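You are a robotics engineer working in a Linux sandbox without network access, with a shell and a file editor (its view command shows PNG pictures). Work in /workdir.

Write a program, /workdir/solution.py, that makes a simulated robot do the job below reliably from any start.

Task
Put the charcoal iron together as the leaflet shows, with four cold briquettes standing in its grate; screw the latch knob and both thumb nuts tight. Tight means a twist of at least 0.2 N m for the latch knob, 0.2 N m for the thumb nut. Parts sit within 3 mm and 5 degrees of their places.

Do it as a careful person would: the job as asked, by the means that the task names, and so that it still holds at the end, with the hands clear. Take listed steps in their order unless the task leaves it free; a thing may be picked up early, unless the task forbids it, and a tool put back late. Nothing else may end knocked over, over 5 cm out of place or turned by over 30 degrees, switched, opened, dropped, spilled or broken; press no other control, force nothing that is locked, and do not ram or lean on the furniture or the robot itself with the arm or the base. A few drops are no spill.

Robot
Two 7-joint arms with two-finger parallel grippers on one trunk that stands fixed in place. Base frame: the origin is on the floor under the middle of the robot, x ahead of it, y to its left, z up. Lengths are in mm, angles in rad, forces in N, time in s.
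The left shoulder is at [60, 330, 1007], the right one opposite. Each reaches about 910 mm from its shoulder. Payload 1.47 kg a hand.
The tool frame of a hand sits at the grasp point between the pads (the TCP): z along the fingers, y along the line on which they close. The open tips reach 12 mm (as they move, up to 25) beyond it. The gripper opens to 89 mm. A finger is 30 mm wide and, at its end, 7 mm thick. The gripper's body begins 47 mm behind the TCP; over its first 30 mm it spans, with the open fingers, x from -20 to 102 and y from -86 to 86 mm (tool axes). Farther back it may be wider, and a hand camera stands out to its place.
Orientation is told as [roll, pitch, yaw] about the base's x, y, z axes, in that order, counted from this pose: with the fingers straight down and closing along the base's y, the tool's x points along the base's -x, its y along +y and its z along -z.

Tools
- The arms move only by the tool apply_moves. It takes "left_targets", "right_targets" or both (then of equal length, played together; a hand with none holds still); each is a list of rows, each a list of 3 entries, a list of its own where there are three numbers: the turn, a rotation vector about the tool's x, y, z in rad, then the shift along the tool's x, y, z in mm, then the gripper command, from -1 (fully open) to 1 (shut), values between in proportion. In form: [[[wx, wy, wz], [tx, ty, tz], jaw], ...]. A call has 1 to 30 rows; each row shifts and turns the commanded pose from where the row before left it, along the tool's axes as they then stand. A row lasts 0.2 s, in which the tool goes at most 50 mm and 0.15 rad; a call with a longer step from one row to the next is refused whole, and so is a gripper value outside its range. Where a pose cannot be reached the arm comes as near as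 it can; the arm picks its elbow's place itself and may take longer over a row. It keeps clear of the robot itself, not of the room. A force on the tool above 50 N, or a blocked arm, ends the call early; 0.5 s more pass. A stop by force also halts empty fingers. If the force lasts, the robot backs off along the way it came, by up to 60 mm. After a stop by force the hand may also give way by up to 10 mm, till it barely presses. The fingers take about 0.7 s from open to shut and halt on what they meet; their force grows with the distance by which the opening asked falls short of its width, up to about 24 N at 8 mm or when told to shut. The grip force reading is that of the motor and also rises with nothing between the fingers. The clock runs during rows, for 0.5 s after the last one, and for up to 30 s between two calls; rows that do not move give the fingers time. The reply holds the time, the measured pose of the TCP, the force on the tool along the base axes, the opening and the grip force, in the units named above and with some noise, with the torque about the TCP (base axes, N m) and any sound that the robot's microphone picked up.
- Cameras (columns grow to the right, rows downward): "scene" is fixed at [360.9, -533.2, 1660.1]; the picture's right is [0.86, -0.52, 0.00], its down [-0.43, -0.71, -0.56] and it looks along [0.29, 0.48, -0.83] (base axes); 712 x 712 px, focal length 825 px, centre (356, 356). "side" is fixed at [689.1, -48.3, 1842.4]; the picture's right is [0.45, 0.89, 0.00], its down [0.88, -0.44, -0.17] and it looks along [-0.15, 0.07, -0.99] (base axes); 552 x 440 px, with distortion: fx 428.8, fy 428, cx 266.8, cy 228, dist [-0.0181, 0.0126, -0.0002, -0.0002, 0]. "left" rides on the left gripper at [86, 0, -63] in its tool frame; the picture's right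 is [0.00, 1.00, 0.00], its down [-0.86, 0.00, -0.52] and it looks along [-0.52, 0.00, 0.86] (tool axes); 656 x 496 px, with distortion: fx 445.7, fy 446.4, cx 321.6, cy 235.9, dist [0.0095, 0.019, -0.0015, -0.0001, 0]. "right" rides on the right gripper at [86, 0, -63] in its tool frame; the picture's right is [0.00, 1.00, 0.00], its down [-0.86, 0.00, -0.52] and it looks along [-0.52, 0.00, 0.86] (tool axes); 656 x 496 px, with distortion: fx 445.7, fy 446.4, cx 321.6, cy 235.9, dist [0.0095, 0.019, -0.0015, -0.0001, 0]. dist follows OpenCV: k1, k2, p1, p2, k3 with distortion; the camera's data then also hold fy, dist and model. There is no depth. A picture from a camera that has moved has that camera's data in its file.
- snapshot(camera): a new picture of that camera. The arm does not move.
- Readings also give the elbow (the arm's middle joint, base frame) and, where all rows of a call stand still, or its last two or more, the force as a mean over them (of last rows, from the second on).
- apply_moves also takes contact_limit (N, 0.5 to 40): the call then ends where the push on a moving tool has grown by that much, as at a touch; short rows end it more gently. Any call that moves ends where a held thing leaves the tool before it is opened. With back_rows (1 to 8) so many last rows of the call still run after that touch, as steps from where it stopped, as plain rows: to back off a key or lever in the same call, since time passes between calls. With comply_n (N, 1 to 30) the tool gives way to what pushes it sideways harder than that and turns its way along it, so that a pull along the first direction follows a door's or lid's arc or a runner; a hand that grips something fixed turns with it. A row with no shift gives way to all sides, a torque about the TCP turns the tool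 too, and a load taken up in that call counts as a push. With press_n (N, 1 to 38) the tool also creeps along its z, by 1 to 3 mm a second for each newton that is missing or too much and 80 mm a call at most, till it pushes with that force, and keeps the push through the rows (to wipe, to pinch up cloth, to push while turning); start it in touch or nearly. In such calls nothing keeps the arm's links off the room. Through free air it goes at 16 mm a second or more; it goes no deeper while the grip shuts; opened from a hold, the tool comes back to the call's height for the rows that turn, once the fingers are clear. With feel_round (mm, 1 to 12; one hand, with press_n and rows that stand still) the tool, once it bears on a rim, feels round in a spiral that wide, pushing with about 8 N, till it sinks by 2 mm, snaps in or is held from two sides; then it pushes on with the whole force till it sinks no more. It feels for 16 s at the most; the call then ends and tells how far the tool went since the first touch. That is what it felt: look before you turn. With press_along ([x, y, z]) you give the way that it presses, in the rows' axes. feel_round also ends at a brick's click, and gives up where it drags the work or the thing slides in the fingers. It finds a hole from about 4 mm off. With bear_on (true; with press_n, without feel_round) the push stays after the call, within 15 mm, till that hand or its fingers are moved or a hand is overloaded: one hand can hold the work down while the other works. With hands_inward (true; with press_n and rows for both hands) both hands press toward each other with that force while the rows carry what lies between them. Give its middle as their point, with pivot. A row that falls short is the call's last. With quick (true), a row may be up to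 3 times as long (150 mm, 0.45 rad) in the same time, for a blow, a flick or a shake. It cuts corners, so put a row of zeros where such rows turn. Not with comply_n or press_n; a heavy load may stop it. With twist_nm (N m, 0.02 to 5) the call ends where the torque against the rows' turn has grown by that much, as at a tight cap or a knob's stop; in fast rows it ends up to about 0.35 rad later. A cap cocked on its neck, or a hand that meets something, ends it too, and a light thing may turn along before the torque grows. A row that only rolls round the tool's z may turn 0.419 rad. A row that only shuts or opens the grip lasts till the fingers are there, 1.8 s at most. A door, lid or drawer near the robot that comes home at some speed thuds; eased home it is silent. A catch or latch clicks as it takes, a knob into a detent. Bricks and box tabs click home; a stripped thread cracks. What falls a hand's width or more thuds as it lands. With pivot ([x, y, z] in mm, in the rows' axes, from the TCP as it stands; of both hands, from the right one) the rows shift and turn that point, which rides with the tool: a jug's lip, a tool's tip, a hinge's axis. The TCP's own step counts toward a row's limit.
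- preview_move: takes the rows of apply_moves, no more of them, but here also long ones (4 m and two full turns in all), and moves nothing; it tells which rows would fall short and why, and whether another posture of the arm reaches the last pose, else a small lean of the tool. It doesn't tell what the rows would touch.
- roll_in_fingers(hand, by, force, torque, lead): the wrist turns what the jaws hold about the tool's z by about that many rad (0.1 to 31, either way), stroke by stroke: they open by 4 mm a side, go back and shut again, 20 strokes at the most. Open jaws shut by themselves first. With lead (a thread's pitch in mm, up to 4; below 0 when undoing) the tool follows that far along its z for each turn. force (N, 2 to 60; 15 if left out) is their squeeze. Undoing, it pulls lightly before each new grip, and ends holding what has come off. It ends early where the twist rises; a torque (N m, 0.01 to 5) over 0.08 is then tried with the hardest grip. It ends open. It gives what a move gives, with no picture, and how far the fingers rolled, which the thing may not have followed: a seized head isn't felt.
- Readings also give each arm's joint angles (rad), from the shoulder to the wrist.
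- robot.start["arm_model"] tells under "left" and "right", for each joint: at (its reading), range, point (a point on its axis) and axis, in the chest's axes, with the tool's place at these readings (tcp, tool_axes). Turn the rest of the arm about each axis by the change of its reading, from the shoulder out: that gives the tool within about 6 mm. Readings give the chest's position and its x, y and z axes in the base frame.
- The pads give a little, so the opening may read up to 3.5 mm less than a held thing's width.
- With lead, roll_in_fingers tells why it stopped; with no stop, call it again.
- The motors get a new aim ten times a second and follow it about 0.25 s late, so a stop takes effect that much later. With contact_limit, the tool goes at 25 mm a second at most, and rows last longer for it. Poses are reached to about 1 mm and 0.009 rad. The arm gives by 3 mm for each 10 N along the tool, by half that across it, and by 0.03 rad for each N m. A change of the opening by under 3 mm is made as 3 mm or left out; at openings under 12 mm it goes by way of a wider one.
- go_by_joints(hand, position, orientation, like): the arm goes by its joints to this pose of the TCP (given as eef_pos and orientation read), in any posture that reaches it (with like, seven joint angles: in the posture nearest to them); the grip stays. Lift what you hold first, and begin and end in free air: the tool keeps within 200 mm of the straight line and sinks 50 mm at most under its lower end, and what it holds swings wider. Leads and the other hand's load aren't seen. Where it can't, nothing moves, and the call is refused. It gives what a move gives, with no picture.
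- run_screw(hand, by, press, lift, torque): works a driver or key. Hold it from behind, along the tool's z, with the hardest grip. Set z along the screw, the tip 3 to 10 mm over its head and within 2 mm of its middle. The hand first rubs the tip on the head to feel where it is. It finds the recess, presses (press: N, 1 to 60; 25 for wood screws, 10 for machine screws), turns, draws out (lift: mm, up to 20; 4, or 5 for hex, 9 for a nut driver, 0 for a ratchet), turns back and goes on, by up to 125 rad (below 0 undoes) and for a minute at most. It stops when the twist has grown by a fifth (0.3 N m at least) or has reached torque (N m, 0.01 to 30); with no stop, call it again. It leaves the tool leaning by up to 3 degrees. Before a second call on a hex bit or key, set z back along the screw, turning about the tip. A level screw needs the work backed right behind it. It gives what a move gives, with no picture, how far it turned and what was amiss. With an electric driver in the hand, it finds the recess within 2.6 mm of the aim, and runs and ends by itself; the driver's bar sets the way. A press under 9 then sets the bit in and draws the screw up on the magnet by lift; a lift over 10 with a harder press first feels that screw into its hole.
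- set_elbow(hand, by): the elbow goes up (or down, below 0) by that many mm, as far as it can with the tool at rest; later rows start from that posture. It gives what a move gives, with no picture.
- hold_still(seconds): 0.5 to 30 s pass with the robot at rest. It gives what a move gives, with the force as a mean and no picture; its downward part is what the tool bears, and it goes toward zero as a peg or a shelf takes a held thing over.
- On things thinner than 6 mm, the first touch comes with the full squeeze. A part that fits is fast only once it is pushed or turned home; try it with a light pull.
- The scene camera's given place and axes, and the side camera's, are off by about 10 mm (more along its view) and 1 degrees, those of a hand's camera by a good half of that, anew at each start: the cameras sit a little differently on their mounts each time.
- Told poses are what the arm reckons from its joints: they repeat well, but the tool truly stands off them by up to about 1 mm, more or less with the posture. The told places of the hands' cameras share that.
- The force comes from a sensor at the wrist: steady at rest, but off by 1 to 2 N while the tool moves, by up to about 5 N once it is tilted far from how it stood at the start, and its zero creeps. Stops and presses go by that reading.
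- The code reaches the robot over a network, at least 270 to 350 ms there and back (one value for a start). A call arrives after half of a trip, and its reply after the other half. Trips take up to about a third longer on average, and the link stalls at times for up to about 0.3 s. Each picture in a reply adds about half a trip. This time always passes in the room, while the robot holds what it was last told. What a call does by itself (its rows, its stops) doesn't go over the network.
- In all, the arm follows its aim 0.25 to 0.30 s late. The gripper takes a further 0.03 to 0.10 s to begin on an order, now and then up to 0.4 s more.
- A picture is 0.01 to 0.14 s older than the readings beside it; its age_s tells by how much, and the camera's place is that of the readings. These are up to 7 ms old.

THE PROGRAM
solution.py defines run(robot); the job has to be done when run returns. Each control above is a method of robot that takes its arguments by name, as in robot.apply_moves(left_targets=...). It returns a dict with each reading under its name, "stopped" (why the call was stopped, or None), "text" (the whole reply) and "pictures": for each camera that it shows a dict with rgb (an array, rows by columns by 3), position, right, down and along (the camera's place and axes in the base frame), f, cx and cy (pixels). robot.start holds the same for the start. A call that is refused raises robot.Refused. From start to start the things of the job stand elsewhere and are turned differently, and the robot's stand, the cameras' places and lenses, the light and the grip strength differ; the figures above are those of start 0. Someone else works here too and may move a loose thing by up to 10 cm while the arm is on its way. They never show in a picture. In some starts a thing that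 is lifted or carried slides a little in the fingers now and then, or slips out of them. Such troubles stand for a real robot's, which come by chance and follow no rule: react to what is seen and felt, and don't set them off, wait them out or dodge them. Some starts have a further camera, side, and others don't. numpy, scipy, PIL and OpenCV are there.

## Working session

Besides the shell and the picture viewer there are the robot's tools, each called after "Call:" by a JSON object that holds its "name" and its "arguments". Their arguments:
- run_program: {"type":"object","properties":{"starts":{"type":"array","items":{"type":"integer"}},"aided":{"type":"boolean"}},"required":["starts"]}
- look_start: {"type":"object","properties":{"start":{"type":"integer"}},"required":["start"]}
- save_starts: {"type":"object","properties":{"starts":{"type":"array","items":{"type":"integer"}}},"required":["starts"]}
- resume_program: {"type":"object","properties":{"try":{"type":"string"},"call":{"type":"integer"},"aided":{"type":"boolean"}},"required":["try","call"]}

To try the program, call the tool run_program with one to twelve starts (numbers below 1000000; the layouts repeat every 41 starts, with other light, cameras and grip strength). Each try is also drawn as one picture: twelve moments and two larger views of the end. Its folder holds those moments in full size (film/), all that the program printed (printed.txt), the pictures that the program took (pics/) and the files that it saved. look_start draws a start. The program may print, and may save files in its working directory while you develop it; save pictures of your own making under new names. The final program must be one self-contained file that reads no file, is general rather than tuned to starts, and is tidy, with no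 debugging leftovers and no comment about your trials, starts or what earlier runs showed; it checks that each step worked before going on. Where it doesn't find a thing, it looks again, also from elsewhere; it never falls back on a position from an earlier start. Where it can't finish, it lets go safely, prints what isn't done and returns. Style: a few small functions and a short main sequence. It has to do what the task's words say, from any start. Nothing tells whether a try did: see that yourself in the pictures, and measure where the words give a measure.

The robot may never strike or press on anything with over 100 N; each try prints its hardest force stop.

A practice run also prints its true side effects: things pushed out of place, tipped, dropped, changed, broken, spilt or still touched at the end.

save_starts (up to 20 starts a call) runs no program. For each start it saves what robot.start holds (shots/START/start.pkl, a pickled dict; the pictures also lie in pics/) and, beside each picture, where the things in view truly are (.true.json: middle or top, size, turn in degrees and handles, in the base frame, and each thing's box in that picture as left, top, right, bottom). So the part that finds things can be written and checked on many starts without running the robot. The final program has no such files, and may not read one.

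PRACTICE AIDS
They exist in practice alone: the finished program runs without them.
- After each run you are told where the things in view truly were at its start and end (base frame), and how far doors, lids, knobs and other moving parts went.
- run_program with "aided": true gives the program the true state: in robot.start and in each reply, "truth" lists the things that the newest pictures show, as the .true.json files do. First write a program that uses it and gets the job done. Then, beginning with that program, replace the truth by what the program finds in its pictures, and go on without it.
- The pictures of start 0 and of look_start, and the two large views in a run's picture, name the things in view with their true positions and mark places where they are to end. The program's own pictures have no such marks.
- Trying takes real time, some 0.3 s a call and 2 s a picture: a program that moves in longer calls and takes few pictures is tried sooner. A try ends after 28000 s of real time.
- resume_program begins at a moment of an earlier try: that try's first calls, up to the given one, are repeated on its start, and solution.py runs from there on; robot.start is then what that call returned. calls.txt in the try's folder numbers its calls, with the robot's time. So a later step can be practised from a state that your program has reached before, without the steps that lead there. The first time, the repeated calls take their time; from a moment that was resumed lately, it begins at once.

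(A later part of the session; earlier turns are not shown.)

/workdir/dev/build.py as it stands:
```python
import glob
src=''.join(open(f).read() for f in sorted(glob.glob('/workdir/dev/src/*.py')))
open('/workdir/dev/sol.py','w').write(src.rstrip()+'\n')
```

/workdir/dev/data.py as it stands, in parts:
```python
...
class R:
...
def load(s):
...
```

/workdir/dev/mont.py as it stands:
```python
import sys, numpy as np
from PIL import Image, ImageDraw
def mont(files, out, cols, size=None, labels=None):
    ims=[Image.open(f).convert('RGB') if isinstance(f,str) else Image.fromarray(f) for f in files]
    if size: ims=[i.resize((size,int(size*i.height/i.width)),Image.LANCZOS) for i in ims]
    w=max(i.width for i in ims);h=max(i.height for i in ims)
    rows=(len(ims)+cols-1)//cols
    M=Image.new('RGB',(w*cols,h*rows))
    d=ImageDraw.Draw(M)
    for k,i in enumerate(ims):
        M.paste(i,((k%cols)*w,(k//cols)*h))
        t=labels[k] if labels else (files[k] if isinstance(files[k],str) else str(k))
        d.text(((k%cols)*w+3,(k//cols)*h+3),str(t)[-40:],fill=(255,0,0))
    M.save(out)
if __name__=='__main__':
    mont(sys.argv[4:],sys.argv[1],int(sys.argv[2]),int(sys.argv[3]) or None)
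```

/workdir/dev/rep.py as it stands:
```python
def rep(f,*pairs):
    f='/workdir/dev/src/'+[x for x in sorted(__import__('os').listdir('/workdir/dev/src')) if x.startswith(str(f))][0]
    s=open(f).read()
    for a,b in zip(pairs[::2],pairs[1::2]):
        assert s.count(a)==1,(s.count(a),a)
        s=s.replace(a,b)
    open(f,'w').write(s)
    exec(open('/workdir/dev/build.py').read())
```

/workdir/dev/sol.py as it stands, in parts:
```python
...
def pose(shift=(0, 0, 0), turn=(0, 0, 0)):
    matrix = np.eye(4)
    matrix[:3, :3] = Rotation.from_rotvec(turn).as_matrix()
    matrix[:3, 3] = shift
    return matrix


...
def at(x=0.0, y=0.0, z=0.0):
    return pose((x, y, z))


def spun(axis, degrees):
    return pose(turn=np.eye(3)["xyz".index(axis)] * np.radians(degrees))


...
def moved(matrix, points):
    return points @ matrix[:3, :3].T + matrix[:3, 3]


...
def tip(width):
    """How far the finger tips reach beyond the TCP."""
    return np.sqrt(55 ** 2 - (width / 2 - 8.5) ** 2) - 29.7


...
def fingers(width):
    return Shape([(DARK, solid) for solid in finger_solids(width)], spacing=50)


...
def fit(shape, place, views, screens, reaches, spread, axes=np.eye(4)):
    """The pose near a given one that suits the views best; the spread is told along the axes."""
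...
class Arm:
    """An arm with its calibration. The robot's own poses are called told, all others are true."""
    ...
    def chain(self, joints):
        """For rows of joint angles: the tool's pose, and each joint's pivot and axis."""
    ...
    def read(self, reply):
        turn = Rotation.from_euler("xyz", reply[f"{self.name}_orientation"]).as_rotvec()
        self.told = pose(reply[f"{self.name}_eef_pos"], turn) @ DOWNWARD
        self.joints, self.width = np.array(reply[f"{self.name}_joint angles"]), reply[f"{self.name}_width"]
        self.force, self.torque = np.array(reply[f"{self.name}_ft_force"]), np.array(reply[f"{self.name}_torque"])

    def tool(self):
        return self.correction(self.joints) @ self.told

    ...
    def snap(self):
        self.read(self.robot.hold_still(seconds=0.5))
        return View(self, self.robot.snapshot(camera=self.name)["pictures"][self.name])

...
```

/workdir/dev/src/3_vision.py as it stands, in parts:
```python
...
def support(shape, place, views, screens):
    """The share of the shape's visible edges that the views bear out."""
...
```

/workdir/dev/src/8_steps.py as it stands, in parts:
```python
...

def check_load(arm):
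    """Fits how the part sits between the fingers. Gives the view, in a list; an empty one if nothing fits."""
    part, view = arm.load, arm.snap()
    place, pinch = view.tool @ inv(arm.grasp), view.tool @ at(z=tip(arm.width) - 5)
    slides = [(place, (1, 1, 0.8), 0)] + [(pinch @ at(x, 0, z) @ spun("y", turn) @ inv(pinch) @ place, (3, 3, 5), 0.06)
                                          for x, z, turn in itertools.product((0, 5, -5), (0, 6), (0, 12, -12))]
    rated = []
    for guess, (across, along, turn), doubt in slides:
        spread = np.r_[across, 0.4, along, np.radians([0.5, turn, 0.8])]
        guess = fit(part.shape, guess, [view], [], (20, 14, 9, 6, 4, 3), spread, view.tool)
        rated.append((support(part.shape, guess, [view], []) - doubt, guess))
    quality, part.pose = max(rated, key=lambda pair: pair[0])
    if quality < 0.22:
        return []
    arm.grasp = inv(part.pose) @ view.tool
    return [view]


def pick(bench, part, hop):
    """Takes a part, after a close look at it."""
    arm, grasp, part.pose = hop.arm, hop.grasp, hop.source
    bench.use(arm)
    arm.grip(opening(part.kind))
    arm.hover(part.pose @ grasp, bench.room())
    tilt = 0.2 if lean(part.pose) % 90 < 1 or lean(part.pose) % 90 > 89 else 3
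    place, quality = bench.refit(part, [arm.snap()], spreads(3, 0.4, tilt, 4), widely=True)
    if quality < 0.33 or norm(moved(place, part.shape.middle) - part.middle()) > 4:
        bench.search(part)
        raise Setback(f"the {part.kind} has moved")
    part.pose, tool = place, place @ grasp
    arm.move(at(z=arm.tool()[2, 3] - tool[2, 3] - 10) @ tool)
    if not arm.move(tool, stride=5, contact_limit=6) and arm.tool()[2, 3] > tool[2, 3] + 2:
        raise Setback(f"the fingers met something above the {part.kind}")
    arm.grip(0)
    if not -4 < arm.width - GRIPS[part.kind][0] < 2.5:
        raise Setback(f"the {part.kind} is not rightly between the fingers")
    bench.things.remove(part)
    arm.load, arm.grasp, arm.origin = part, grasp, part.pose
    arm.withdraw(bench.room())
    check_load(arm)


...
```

```bash
cd /workdir/dev; cat > /tmp/e.py <<'EOF'
from rep import rep
s=open('/workdir/dev/src/8_steps.py').read()
a=s[s.index('def check_load(arm):'):s.index('def pick(')]
rep(8,a,'''def slides(arm, view):
    """How the load may sit by now, as (pose, axes, spread along them, doubt): as before, sunk, or shifted anyhow."""
    place, pinch = view.tool @ inv(arm.grasp), view.tool @ at(z=tip(arm.width) - 5)
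    ray = moved(place, arm.load.shape.middle) - view.pose[:3, 3]
    yield place, view.tool, (0.8, 0.8, 0.8), 0
    for down in (-view.tool[2, :3], -(arm.origin @ arm.grasp)[2, :3]):
        axes = view.tool @ spun("y", np.degrees(np.arctan2(down[0], down[2])))
        if abs(axes[:3, 2] @ ray) < 0.9 * norm(ray):
            yield from ((at(*sunk * axes[:3, 2]) @ place, axes, (0.6, 3, 0.8), 0.06) for sunk in (4, 9))
    for x, z, turn in itertools.product((0, 5, -5), (0, 6), (0, 12, -12)):
        yield pinch @ at(x, 0, z) @ spun("y", turn) @ inv(pinch) @ place, view.tool, (2, 2, 5), 0.2


def check_load(arm):
    """Fits how the part sits between the fingers. Gives the view, in a list; an empty one if nothing fits."""
    part, view, rated = arm.load, arm.snap(), []
    for guess, axes, (across, along, turn), doubt in slides(arm, view):
        spread = np.r_[across, 0.4, along, np.radians([0.5, turn, 0.8])]
        guess = fit(part.shape, guess, [view], [], (14, 9, 6, 4, 3, 3), spread, axes)
        rated.append((support(part.shape, guess, [view], []) - doubt, guess))
    quality, part.pose = max(rated, key=lambda pair: pair[0])
    if quality < 0.18:
        return []
    arm.grasp = inv(part.pose) @ view.tool
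    return [view]


''')
EOF
PYTHONPATH=/workdir/dev python3 /tmp/e.py; (python3 h6.py none; python3 h6.py now) > /tmp/o1.txt & (python3 h6.py pick; python3 h6.py turn) > /tmp/o2.txt; wait; cat /tmp/o1.txt /tmp/o2.txt
```

```text
019_start2 250 briquette ok [-1.21 -0.42  1.29] dl3.5 q0.55 
019_start2 369 lid ok [1.9  0.2  0.32] dl0.5 q0.58 
019_start2 374 lid ok [2.1  0.21 0.39] dl0.6 q0.54 
019_start5 265 lid ok [-1.5   1.26  1.03] dl0.2 q0.43 
020_start0 132 briquette ok [ 1.38 -2.04 -3.7 ] dl4.2 q0.57 
020_start0 137 briquette ok [ 0.44 -2.68 -3.35] dl4.3 q0.41 
020_start13 748 nut ok [ 0.16 -0.04  0.7 ] dl4.5 q0.57 
020_start13 754 nut ok [ 0.61 -1.18  1.02] dl3.7 q0.59 
none 131 rms [0.86 0.95 1.01 0.  ] median [0.67 0.69 0.36 0.  ]
019_start2 250 briquette ok [-0.31 -0.4   0.77] dl8.0 q0.52 s8.7
019_start2 254 briquette ok [-0.65  0.45  4.54] dl1.9 q0.34 s3.0
019_start2 280 briquette ok [-1.28  0.5  10.51] dl0.7 q0.42 s9.0
019_start2 284 briquette ok [ 1.13  0.11 -1.6 ] dl3.6 q0.59 s3.2
019_start2 335 briquette ok [-2.15 -0.27  8.58] dl1.1 q0.37 s8.1
019_start2 369 lid ok [1.9  0.33 0.41] dl0.4 q0.59 s9.0
019_start2 374 lid ok [2.16 0.26 0.16] dl0.7 q0.55 s6.8
019_start5 265 lid ok [-1.49  1.06  0.96] dl0.4 q0.43 s5.7
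020_start0 526 pillar ok [-1.34 -0.5   3.57] dl0.5 q0.56 s4.1
020_start13 222 briquette ok [-2.12  0.38 10.32] dl0.8 q0.34 s9.5
020_start13 359 knob ok [-0.08 -0.08  0.95] dl3.8 q0.64 s9.5
020_start13 748 nut ok [ 0.15 -0.05  0.72] dl4.5 q0.57 s5.0
020_start13 754 nut ok [ 0.99 -1.34  2.8 ] dl1.5 q0.71 s7.1
now 131 rms [0.86 1.82 1.12 0.  ] median [0.66 0.69 0.38 0.  ]
019_start2 250 briquette ok [-0.31 -0.4   0.77] dl8.0 q0.52 s8.7
019_start2 280 briquette ok [-1.28  0.5  10.51] dl0.7 q0.42 s9.0
019_start2 284 briquette ok [ 1.13  0.11 -1.61] dl3.6 q0.59 s3.2
019_start2 335 briquette ok [-2.15 -0.27  8.58] dl1.1 q0.37 s8.1
019_start2 341 briquette ok [-0.48 -2.45 -0.3 ] dl0.6 q0.59 s4.2
019_start2 369 lid ok [1.9  0.33 0.41] dl0.4 q0.59 s9.0
019_start2 374 lid ok [2.17 0.26 0.17] dl0.7 q0.55 s6.8
019_start5 265 lid ok [-1.51  1.06  0.94] dl0.4 q0.44 s5.7
020_start0 280 briquette ok [-1.77  0.35 -1.08] dl0.2 q0.52 s5.4
020_start0 374 knob ok [-8.   -4.29 -4.66] dl0.3 q0.26 s8.8
020_start13 222 briquette ok [-2.12  0.38 10.32] dl0.8 q0.34 s9.5
020_start13 228 briquette ok [-4.18  2.13 -2.19] dl5.8 q0.55 s3.3
020_start13 285 lid ok [ 1.46 -0.26  2.59] dl1.3 q0.49 s8.0
020_start13 316 knob ok [-5.61 -3.92  1.17] dl0.2 q0.28 s8.3
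020_start13 612 nut ok [ 3.86 -2.34  2.88] dl2.3 q0.60 s3.9
020_start13 748 nut ok [ 0.15 -0.05  0.72] dl4.5 q0.57 s5.0
020_start13 754 nut ok [ 0.67 -1.11  1.02] dl3.7 q0.59 s7.1
pick 131 rms [1.45 1.83 1.21 0.  ] median [0.71 0.71 0.36 0.  ]
019_start2 163 briquette ok [-0.27  0.41  0.21] dl3.9 q0.47 s-4.0
019_start2 169 briquette ok [-0.04  0.29  0.26] dl5.8 q0.30 s11.3
019_start2 250 briquette ok [-0.28 -0.43  0.57] dl8.5 q0.55 s14.0
019_start2 280 briquette ok [-0.53  0.29  1.66] dl8.1 q0.45 s7.9
019_start2 335 briquette ok [-0.52 -0.18  1.01] dl10.0 q0.35 s8.9
019_start2 369 lid ok [-1.68 -2.13 -2.2 ] dl5.5 q0.37 s7.2
019_start2 374 lid ok [-1.89 -2.37 -2.08] dl5.4 q0.32 s7.9
019_start2 401 knob ok [-0.73  0.17  0.51] dl3.6 q0.51 s6.3
019_start5 200 briquette ok [0.05 0.51 0.55] dl4.0 q0.43 s5.1
019_start5 265 lid ok [-2.88  2.97  0.27] dl1.4 q0.42 s8.6
019_start5 296 knob ok [-0.2   0.52  2.22] dl6.2 q0.44 s8.1
020_start0 132 briquette ok [ 1.5  -1.95 -3.59] dl4.5 q0.61 s13.7
020_start0 159 briquette ok [ 0.73  1.04 -0.37] dl4.8 q0.33 s5.5
020_start0 164 briquette ok [0.28 1.01 0.26] dl13.0 q0.27 s12.2
020_start0 186 briquette ok [-0.18 -0.42 -1.5 ] dl6.4 q0.40 s6.3
020_start0 191 briquette ok [-0.35  0.27 -1.52] dl6.9 q0.31 s6.7
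020_start0 280 briquette ok [-0.88  0.2  -0.97] dl11.0 q0.40 s11.3
020_start0 304 briquette ok [ 1.01  1.04 -0.15] dl3.3 q0.44 s4.3
020_start0 335 lid ok [-7.55  6.97  4.46] dl11.5 q0.27 s-13.3
020_start0 340 lid ok [-2.74  3.33  0.99] dl3.2 q0.38 s-4.7
020_start0 369 knob ok [-0.28  0.05 -0.72] dl7.8 q0.33 s8.3
020_start0 374 knob ok [-0.25  0.14 -1.37] dl6.4 q0.31 s6.6
020_start0 495 pillar ok [ 0.35  0.23 -1.41] dl7.3 q0.29 s6.9
020_start0 519 pillar ok [ 1.36  0.24 -4.18] dl11.8 q0.45 s12.2
020_start0 526 pillar ok [1.15 0.92 1.58] dl6.5 q0.55 s7.7
020_start0 560 handle ok [-0.24  3.12 -1.9 ] dl0.3 q0.41 s8.1
020_start0 624 nut ok [ 0.28 -0.23 -0.13] dl7.3 q0.48 s-7.7
020_start5 186 briquette ok [-0.16  0.11  1.24] dl3.0 q0.68 s10.7
020_start5 192 briquette ok [-0.82  0.03  0.44] dl11.0 q0.34 s11.5
020_start5 246 lid ok [ 1.77 -2.93 -3.37] dl6.9 q0.21 s8.0
020_start5 251 lid ok [ 2.71 -3.78 -3.79] dl9.7 q0.20 s9.8
020_start5 280 knob ok [-0.68  1.72  1.99] dl14.1 q0.35 s13.8
020_start5 417 pillar ok [0.48 0.45 1.17] dl4.6 q0.49 s-5.9
020_start5 510 nut ok [ 1.21 -1.48 -1.51] dl1.1 q0.78 s-12.7
020_start5 596 nut ok [-1.32  0.77  1.13] dl4.7 q0.46 s5.3
020_start7 109 grate ok [0.03 0.36 0.79] dl4.2 q0.30 s-7.2
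020_start7 137 briquette ok [ 0.15 -1.05 -0.36] dl4.0 q0.43 s4.9
020_start7 159 briquette ok [ 0.39 -0.86 -0.3 ] dl5.5 q0.40 s6.0
020_start13 160 briquette ok [ 0.38 -0.15 -4.27] dl12.2 q0.45 s-11.9
020_start13 165 briquette ok [ 0.4  -0.25  0.13] dl6.4 q0.43 s7.2
020_start13 190 briquette ok [ 0.12  0.57 -0.32] dl7.6 q0.32 s7.6
020_start13 228 briquette ok [-5.81  3.06 -2.64] dl5.8 q0.51 s-12.5
020_start13 251 briquette ok [0.86 0.91 0.43] dl11.6 q0.37 s-12.2
020_start13 280 lid ok [1.79 0.95 0.2 ] dl1.7 q0.56 s-13.7
020_start13 316 knob ok [1.54 0.14 0.25] dl4.3 q0.29 s-6.9
020_start13 353 knob ok [-0.04 -0.73 -0.52] dl5.3 q0.51 s4.9
020_start13 359 knob ok [-1.52 -0.52  0.54] dl4.5 q0.56 s-4.7
020_start13 443 shield ok [-0.69 -0.38  3.41] dl5.7 q0.32 s-8.2
020_start13 448 shield ok [0.7  0.58 2.78] dl2.9 q0.42 s-5.2
020_start13 505 pillar ok [ 5.18  0.45 -1.33] dl7.1 q0.43 s-9.7
020_start13 511 pillar ok [-0.27  0.64 -1.25] dl6.9 q0.31 s-9.3
020_start13 542 handle ok [ 0.17 -6.36 -1.11] dl0.6 q0.56 s7.9
020_start13 748 nut ok [1.29 0.02 0.49] dl6.5 q0.63 s11.0
turn 131 rms [1.77 1.33 4.54 0.  ] median [0.73 0.7  1.1  0.  ]
```

```bash
cd /workdir/dev; cat > /tmp/e.py <<'EOF'
from rep import rep
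rep(8,'''    for x, z, turn in itertools.product((0, 5, -5), (0, 6), (0, 12, -12)):
        yield pinch @ at(x, 0, z) @ spun("y", turn) @ inv(pinch) @ place, view.tool, (2, 2, 5), 0.2
''','''    for turn in (5, -5, 10, -10, 16, -16):
        yield pinch @ spun("y", turn) @ inv(pinch) @ place, view.tool, (0.8, 0.8, 2), 0.1
    for x, z in itertools.product((0, 5, -5), (0, 6)):
        yield pinch @ at(x, 0, z) @ inv(pinch) @ place, view.tool, (2, 2, 5), 0.2
''','as before, sunk, or shifted anyhow','as before, sunk, swung or shifted anyhow')
EOF
PYTHONPATH=/workdir/dev python3 /tmp/e.py; (python3 h6.py none; python3 h6.py turn | tail -1) > /tmp/o1.txt & cat > k1.py <<'EOF'
from data import *
out=[]
for run in '019_start2 019_start5 020_start0 020_start5 020_start7 020_start13'.split():
  D=pickle.load(open(f'/workdir/runs/{run}/views.pkl','rb'));r=R();r.start=D['start']
  for d in D['views']:
    a=Arm(r,d['name']);tool,p,ax=(x[0] for x in a.chain(d['joints']))
    pts=np.r_[np.linspace(p[3],p[4],6)[2:],np.linspace(p[4],tool[:3,3],5),[moved(tool,np.array([100,0,-90]))]]
    db=np.hypot(np.hypot(pts[:,0]-40,pts[:,2]-1007),np.maximum(abs(pts[:,1])-330,0)).min()
    out.append((db,run,d['n'],d['name'],p[3].round(),p[4].round(),tool[:3,3].round()))
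out.sort(key=lambda x:x[0])
for o in out[:14]: print(f'{o[0]:.0f}',*o[1:])
print(a.pivots)
a=Arm(r,'left');tool,p,ax=(x[0] for x in a.chain([1.58,0.91,-0.29,1.5,-0.59,1.8,2.53]));print(p,tool)
EOF
python3 k1.py; wait; cat /tmp/o1.txt; ls /workdir/runs/020_start7/film | head -20
```

```text
105 019_start2 401 left [ 111.  128. 1219.] [166.  23. 889.] [ 313. -179.  822.]
108 019_start2 395 left [ 116.  126. 1216.] [169.  26. 884.] [ 314. -179.  822.]
109 020_start13 40 right [-117. -202. 1209.] [ 193. -175. 1047.] [395. -99. 904.]
109 019_start2 606 right [-112. -193. 1208.] [ 200. -176. 1045.] [ 400. -100.  901.]
151 020_start13 600 left [  94.  213. 1279.] [ 189.  -22. 1036.] [324. -78. 823.]
156 020_start7 83 left [  89.  230. 1286.] [ 174.  -47. 1088.] [355. -41. 904.]
157 020_start7 42 right [  91. -236. 1288.] [ 174.   41. 1089.] [355.  36. 905.]
159 020_start13 606 left [  97.  219. 1281.] [ 197.  -15. 1039.] [324. -77. 823.]
166 019_start2 702 left [ 105.   75. 1154.] [ 243. -237. 1072.] [ 425. -172.  902.]
167 019_start2 24 right [-158. -362. 1207.] [ 187. -378. 1143.] [ 364. -334.  961.]
168 019_start2 685 left [-138.  393. 1220.] [ 154.  210. 1152.] [327. 178. 963.]
169 019_start2 789 right [-141. -335. 1226.] [ 194. -273. 1140.] [ 382. -269.  963.]
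169 020_start13 24 right [-163. -359. 1202.] [ 183. -381. 1150.] [ 360. -338.  967.]
171 019_start2 588 right [-156. -358. 1209.] [ 188. -382. 1147.] [ 365. -342.  963.]
[[  59.87  329.82 1007.  ]
 [  59.87  329.82 1007.  ]
 [  13.75  378.91 1292.1 ]
 [  53.56  346.82 1304.1 ]
 [ 325.25  125.83 1329.4 ]
 [ 325.25  125.83 1329.4 ]
 [ 383.87   77.45 1232.4 ]]
[[  59.87  329.82 1007.  ]
 [  59.87  329.82 1007.  ]
 [  57.86   98.56 1186.8 ]
 [  72.59   67.5  1147.09]
 [ 166.31 -211.16  955.11]
 [ 166.31 -211.16  955.11]
 [ 242.97 -165.    870.39]] [[  0.12   0.87   0.48 314.54]
 [  0.22  -0.49   0.84 -39.08]
 [  0.97   0.    -0.25 832.17]
 [  0.     0.     0.     1.  ]]
019_start2 250 briquette ok [-1.21 -0.42  1.29] dl3.5 q0.55 
019_start2 369 lid ok [1.9  0.2  0.32] dl0.5 q0.58 
019_start2 374 lid ok [2.1  0.21 0.39] dl0.6 q0.54 
019_start5 265 lid ok [-1.5   1.26  1.03] dl0.2 q0.43 
020_start13 353 knob ok [ 0.07 -0.67  1.23] dl3.3 q0.62 
020_start13 359 knob ok [-1.47 -0.45  0.51] dl3.1 q0.60 
020_start13 748 nut ok [ 0.16 -0.04  0.7 ] dl4.5 q0.57 
020_start13 754 nut ok [ 0.61 -1.18  1.02] dl3.7 q0.59 
none 131 rms [0.82 0.85 0.92 0.  ] median [0.67 0.69 0.36 0.  ]
turn 131 rms [1.3  1.08 2.58 0.  ] median [0.7  0.67 0.59 0.  ]
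00_0s.png
01_30s.png
02_48s.png
03_71s.png
04_96s.png
05_116s.png
06_146s.png
07_197s.png
08_250s.png
09_312s.png
10_366s.png
11_437s.png
```

```bash
cd /workdir; grep -n -m1 REFUSED runs/020_start7/log.txt; awk '/REFUSED/{c++} c<9' runs/020_start7/log.txt | tail -32 | cut -c1-190; python3 dev/mont.py /tmp/a.png 2 700 runs/020_start7/film/10_366s.png runs/020_start7/film/11_437s.png
```

```text
253:[215 381s]   . REFUSED go_by_joints it found no way there; nothing moved
[214 381s]   . go_by l 0  p [ 630.1  -51.9 1001.1] w 27.3 F [ 0.4 -0.5  0.2] Tz 0.0   
[215 381s]   . REFUSED go_by_joints it found no way there; nothing moved
[216 384s]   . go_by l 0  p [444.8 -67.5 942.7] w 27.3 F [ 0.1  0.1 -0.1] Tz 0.0   
[217 384s]   . REFUSED go_by_joints it found no way there; nothing moved
[218 386s]   . go_by l 0  p [374.3 -52.6 956.1] w 27.3 F [-0.1  0.   0.2] Tz -0.02   
[219 386s]   . REFUSED go_by_joints it found no way there; nothing moved
[220 387s]   . go_by l 0  p [342.9 -45.7 972.4] w 27.3 F [ 0.1 -0.2 -0.2] Tz 0.02   
[221 387s]   . REFUSED go_by_joints it found no way there; nothing moved
[221 387s]  ! SETBACK carry the left arm was refused a move: it found no way there; nothing moved
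[221 387s] ! SETBACK set_down the left arm was refused a move: it found no way there; nothing moved
[221 387s] > recover 
[222 390s]  . apply l 5  p [ 343.2  -45.8 1021.4] w 27.3 F [ 0.   0.1 -0.2] Tz -0.02   
[222 390s]  > set_down 
[222 390s]   > carry 
[223 390s]    . REFUSED go_by_joints it found no way there; nothing moved
[224 390s]    . REFUSED go_by_joints it found no way there; nothing moved
[224 390s]   ! SETBACK carry the left arm was refused a move: it found no way there; nothing moved
[224 390s]  ! SETBACK set_down the left arm was refused a move: it found no way there; nothing moved
[224 390s] ! SETBACK recover the left arm was refused a move: it found no way there; nothing moved
[224 390s] > recover 
[225 392s]  . apply l 5  p [ 343.6  -45.4 1071.4] w 27.3 F [0.2 0.1 0. ] Tz 0.0   
[225 392s]  > set_down 
[225 392s]   > carry 
[226 392s]    . REFUSED go_by_joints it found no way there; nothing moved
[227 392s]    . REFUSED go_by_joints it found no way there; nothing moved
[227 392s]   ! SETBACK carry the left arm was refused a move: it found no way there; nothing moved
[227 392s]  ! SETBACK set_down the left arm was refused a move: it found no way there; nothing moved
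[227 392s] ! SETBACK recover the left arm was refused a move: it found no way there; nothing moved
[227 392s] > recover 
[228 395s]  . apply l 5  p [ 343.2  -45.6 1121.3] w 27.3 F [-0.2  0.  -0.1] Tz -0.03   
[228 395s]  > set_down 
[228 395s]   > carry 
```

View /tmp/a.png

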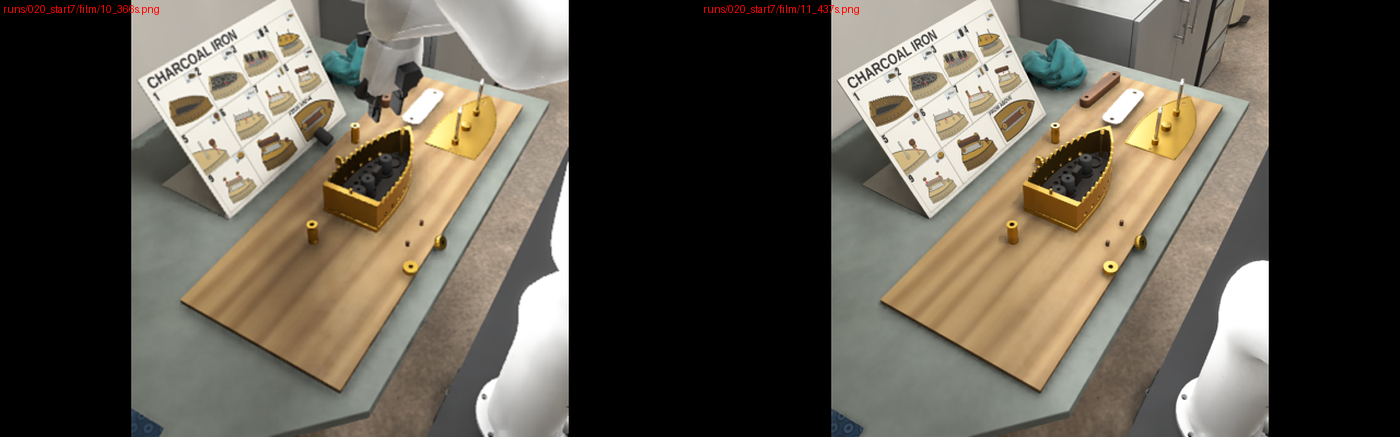

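```bash
cd /workdir; grep -n -e ELSEWHERE -e 'slipped' runs/0{19,20}_start*/log.txt | cut -c1-160; cat dev/tv.py; for r in 019_start2 020_start7; do python3 dev/tv.py $r 'charcoal briquette' | cut -c1-200 | head -24; done
```

```text
runs/019_start2/log.txt:370:[307 543s] ! SETBACK pick the briquette slipped out
runs/019_start2/log.txt:704:[562 1022s] ! SETBACK pick the knob slipped out
runs/020_start0/log.txt:242:[207 347s]  ? ELSEWHERE briquette [835.0, 246.0, 754.0] 90 -70.0 75
runs/020_start13/log.txt:402:[324 575s]  ? ELSEWHERE knob [399.0, -261.0, 765.0] 77 -84.0 162
"truth changes along a run"
import sys,pickle,numpy as np
d=pickle.load(open(f'/workdir/runs/{sys.argv[1]}/views.pkl','rb'));last={}
for v in d['views']:
    for t in v['truth']:
        if t['name'] in sys.argv[2:]:
            k=(t['centre'],t['yaw'],t['tilt'])
            if last.get(t['name'])!=k: print(v['n'],t['name'],*k)
            last[t['name']]=k
8 charcoal briquette [415.0, 68.0, 772.0] -54.0 0
8 charcoal briquette [700.0, 208.0, 754.0] 87.0 90
8 charcoal briquette [647.0, -40.0, 772.0] -179.0 0
8 charcoal briquette [709.0, 141.0, 754.0] 87.0 90
12 charcoal briquette [415.0, 68.0, 772.0] -54.0 0
12 charcoal briquette [700.0, 208.0, 754.0] 87.0 90
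12 charcoal briquette [647.0, -40.0, 772.0] -179.0 0
12 charcoal briquette [709.0, 141.0, 754.0] 87.0 90
15 charcoal briquette [415.0, 68.0, 772.0] -54.0 0
15 charcoal briquette [700.0, 208.0, 754.0] 87.0 90
15 charcoal briquette [647.0, -40.0, 772.0] -179.0 0
15 charcoal briquette [709.0, 141.0, 754.0] 87.0 90
18 charcoal briquette [415.0, 68.0, 772.0] -54.0 0
18 charcoal briquette [700.0, 208.0, 754.0] 87.0 90
18 charcoal briquette [647.0, -40.0, 772.0] -179.0 0
18 charcoal briquette [709.0, 141.0, 754.0] 87.0 90
21 charcoal briquette [415.0, 68.0, 772.0] -54.0 0
21 charcoal briquette [700.0, 208.0, 754.0] 87.0 90
21 charcoal briquette [647.0, -40.0, 772.0] -179.0 0
21 charcoal briquette [709.0, 141.0, 754.0] 87.0 90
24 charcoal briquette [415.0, 68.0, 772.0] -54.0 0
24 charcoal briquette [700.0, 208.0, 754.0] 87.0 90
24 charcoal briquette [647.0, -40.0, 772.0] -179.0 0
24 charcoal briquette [709.0, 141.0, 754.0] 87.0 90
8 charcoal briquette [558.0, 394.0, 772.0] -136.0 0
8 charcoal briquette [588.0, 39.0, 772.0] 9.0 0
8 charcoal briquette [592.0, 222.0, 772.0] -113.0 0
8 charcoal briquette [651.0, -67.0, 760.0] 97.0 62
12 charcoal briquette [558.0, 394.0, 772.0] -136.0 0
12 charcoal briquette [588.0, 39.0, 772.0] 9.0 0
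12 charcoal briquette [592.0, 222.0, 772.0] -113.0 0
12 charcoal briquette [651.0, -67.0, 760.0] 97.0 62
15 charcoal briquette [558.0, 394.0, 772.0] -136.0 0
15 charcoal briquette [588.0, 39.0, 772.0] 9.0 0
15 charcoal briquette [592.0, 222.0, 772.0] -113.0 0
15 charcoal briquette [651.0, -67.0, 760.0] 97.0 62
18 charcoal briquette [558.0, 394.0, 772.0] -136.0 0
18 charcoal briquette [588.0, 39.0, 772.0] 9.0 0
18 charcoal briquette [592.0, 222.0, 772.0] -113.0 0
18 charcoal briquette [651.0, -67.0, 760.0] 97.0 62
21 charcoal briquette [558.0, 394.0, 772.0] -136.0 0
21 charcoal briquette [588.0, 39.0, 772.0] 9.0 0
21 charcoal briquette [592.0, 222.0, 772.0] -113.0 0
21 charcoal briquette [651.0, -67.0, 760.0] 97.0 62
24 charcoal briquette [558.0, 394.0, 772.0] -136.0 0
24 charcoal briquette [588.0, 39.0, 772.0] 9.0 0
24 charcoal briquette [592.0, 222.0, 772.0] -113.0 0
24 charcoal briquette [651.0, -67.0, 760.0] 97.0 62Traceback (most recent call last):
  File "/workdir/dev/tv.py", line 8, in <module>
    if last.get(t['name'])!=k: print(v['n'],t['name'],*k)
                               ~~~~~^^^^^^^^^^^^^^^^^^^^^
BrokenPipeError: [Errno 32] Broken pipe
```

```bash
cd /workdir; cat > dev/tv.py <<'EOF'
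"first time each true (kind, place) shows up in a run, for things that are not held"
import sys,pickle,numpy as np
for run in sys.argv[1:]:
  d=pickle.load(open(f'/workdir/runs/{run}/views.pkl','rb'));seen=[];print('==',run)
  for k,v in enumerate(d['views']):
    for t in v['truth']:
        if v['load'] and v['load'][0] in t['name']: continue
        if not any(n==t['name'] and np.linalg.norm(np.subtract(c,t['centre']))<6 for n,c in seen):
            seen.append((t['name'],t['centre']))
            if k>3 and t['centre'][2]<785: print(v['n'],t['name'],t['centre'],t['yaw'],t['tilt'])
EOF
python3 dev/tv.py 019_start2 019_start5 020_start0 020_start5 020_start7 020_start13; sed -n 225,250p runs/020_start0/log.txt | cut -c1-170
```

```text
== 019_start2
205 charcoal briquette [434.0, 105.0, 772.0] 134.0 180
315 charcoal briquette [691.0, 208.0, 754.0] 88.0 90
== 019_start5
309 latch knob [643.0, -320.0, 771.0] 100.0 156
== 020_start0
207 charcoal briquette [835.0, 246.0, 754.0] -70.0 90
288 charcoal briquette [475.0, 206.0, 772.0] -126.0 180
== 020_start5
== 020_start7
== 020_start13
236 charcoal briquette [375.0, 166.0, 772.0] -105.0 180
324 latch knob [399.0, -261.0, 765.0] -84.0 77
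[194 327s]   . apply l 2  p [614.2 -10.6 808.5] w 36.0 F [-0.3  0.1  0.2] Tz 0.03   
[195 329s]   . apply l 5  p [614.1 -10.7 858.6] w 36.0 F [-0.4  0.1  0.4] Tz 0.03   
[195 329s] > sits 
[196 331s]  . apply l 2  p [614.1 -10.8 858.8] w 88.5 F [-0.3  0.   0.5] Tz 0.03   
[197 332s]  . go_by l 0  p [616.2 -22.1 931.8] w 88.5 F [-0.1  0.2 -0.1] Tz 0.02   
[199 333s]  . snap left 44
[200 336s]  . go_by l 0  p [618.2 -14.4 927.7] w 88.5 F [-0.2  0.2  0.5] Tz 0.01   
[201 338s]  . go_by l 0  p [620.8  -7.8 932.3] w 88.5 F [-0.3  0.4  0.4] Tz 0.0   
[203 340s]  . snap left 45
[203 340s]  = refit body q0.60 moved [-0.   0.1 -0.2] est[615.3   2.8 793.5] lean0.3 err[ 0.3  0.8 -0.5] tilt0 dyaw-0.0
[203 340s]  = refit briquette q0.51 moved [ 1.2 -0.4  0.5] est[615.5 -13.5 791.5] lean1.0 err[-0.5  0.5 -0.5] tilt0
[203 340s] < sits True
[203 340s] ==== STEP 4 briquette real 570
[203 340s] > pick briquette left cost10.3 at[800.9 179.7 753. ] lean90 grasp[-17.7   0.   31.8] tilt-45
[204 343s]  . apply l 2  p [620.8  -7.6 932.2] w 38.8 F [-0.3  0.4  0.5] Tz 0.0   
[205 346s]  . go_by l 0  p [789.2 178.  822. ] w 38.8 F [-0.2  0.4  0.5] Tz -0.03   
[207 347s]  . snap left 46
[207 347s]  ? ELSEWHERE briquette [835.0, 246.0, 754.0] 90 -70.0 75
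[207 347s]  = refit briquette q0.12 moved [ -6.8 -15.1   0. ] est[794.1 164.6 753. ] lean90.0 err[-40.9 -81.4  -1. ] tilt90
[207 347s]  > search 
[208 350s]   . apply l 2  p [789.6 178.1 822. ] w 88.8 F [-0.3  0.4  0. ] Tz -0.03   
[209 352s]   . go_by l 0  p [785.  177.7 999.3] w 88.8 F [-0.4  0.   0.2] Tz 0.01   
[211 353s]   . snap left 47
[212 356s]   . go_by l 0  p [743.  162.  982.9] w 88.8 F [-0.3  0.3  0.4] Tz 0.0   
[213 359s]   . go_by l 0  p [696.7 146.5 974.1] w 88.8 F [0.  0.1 0.3] Tz 0.02   
[215 360s]   . snap left 48
```

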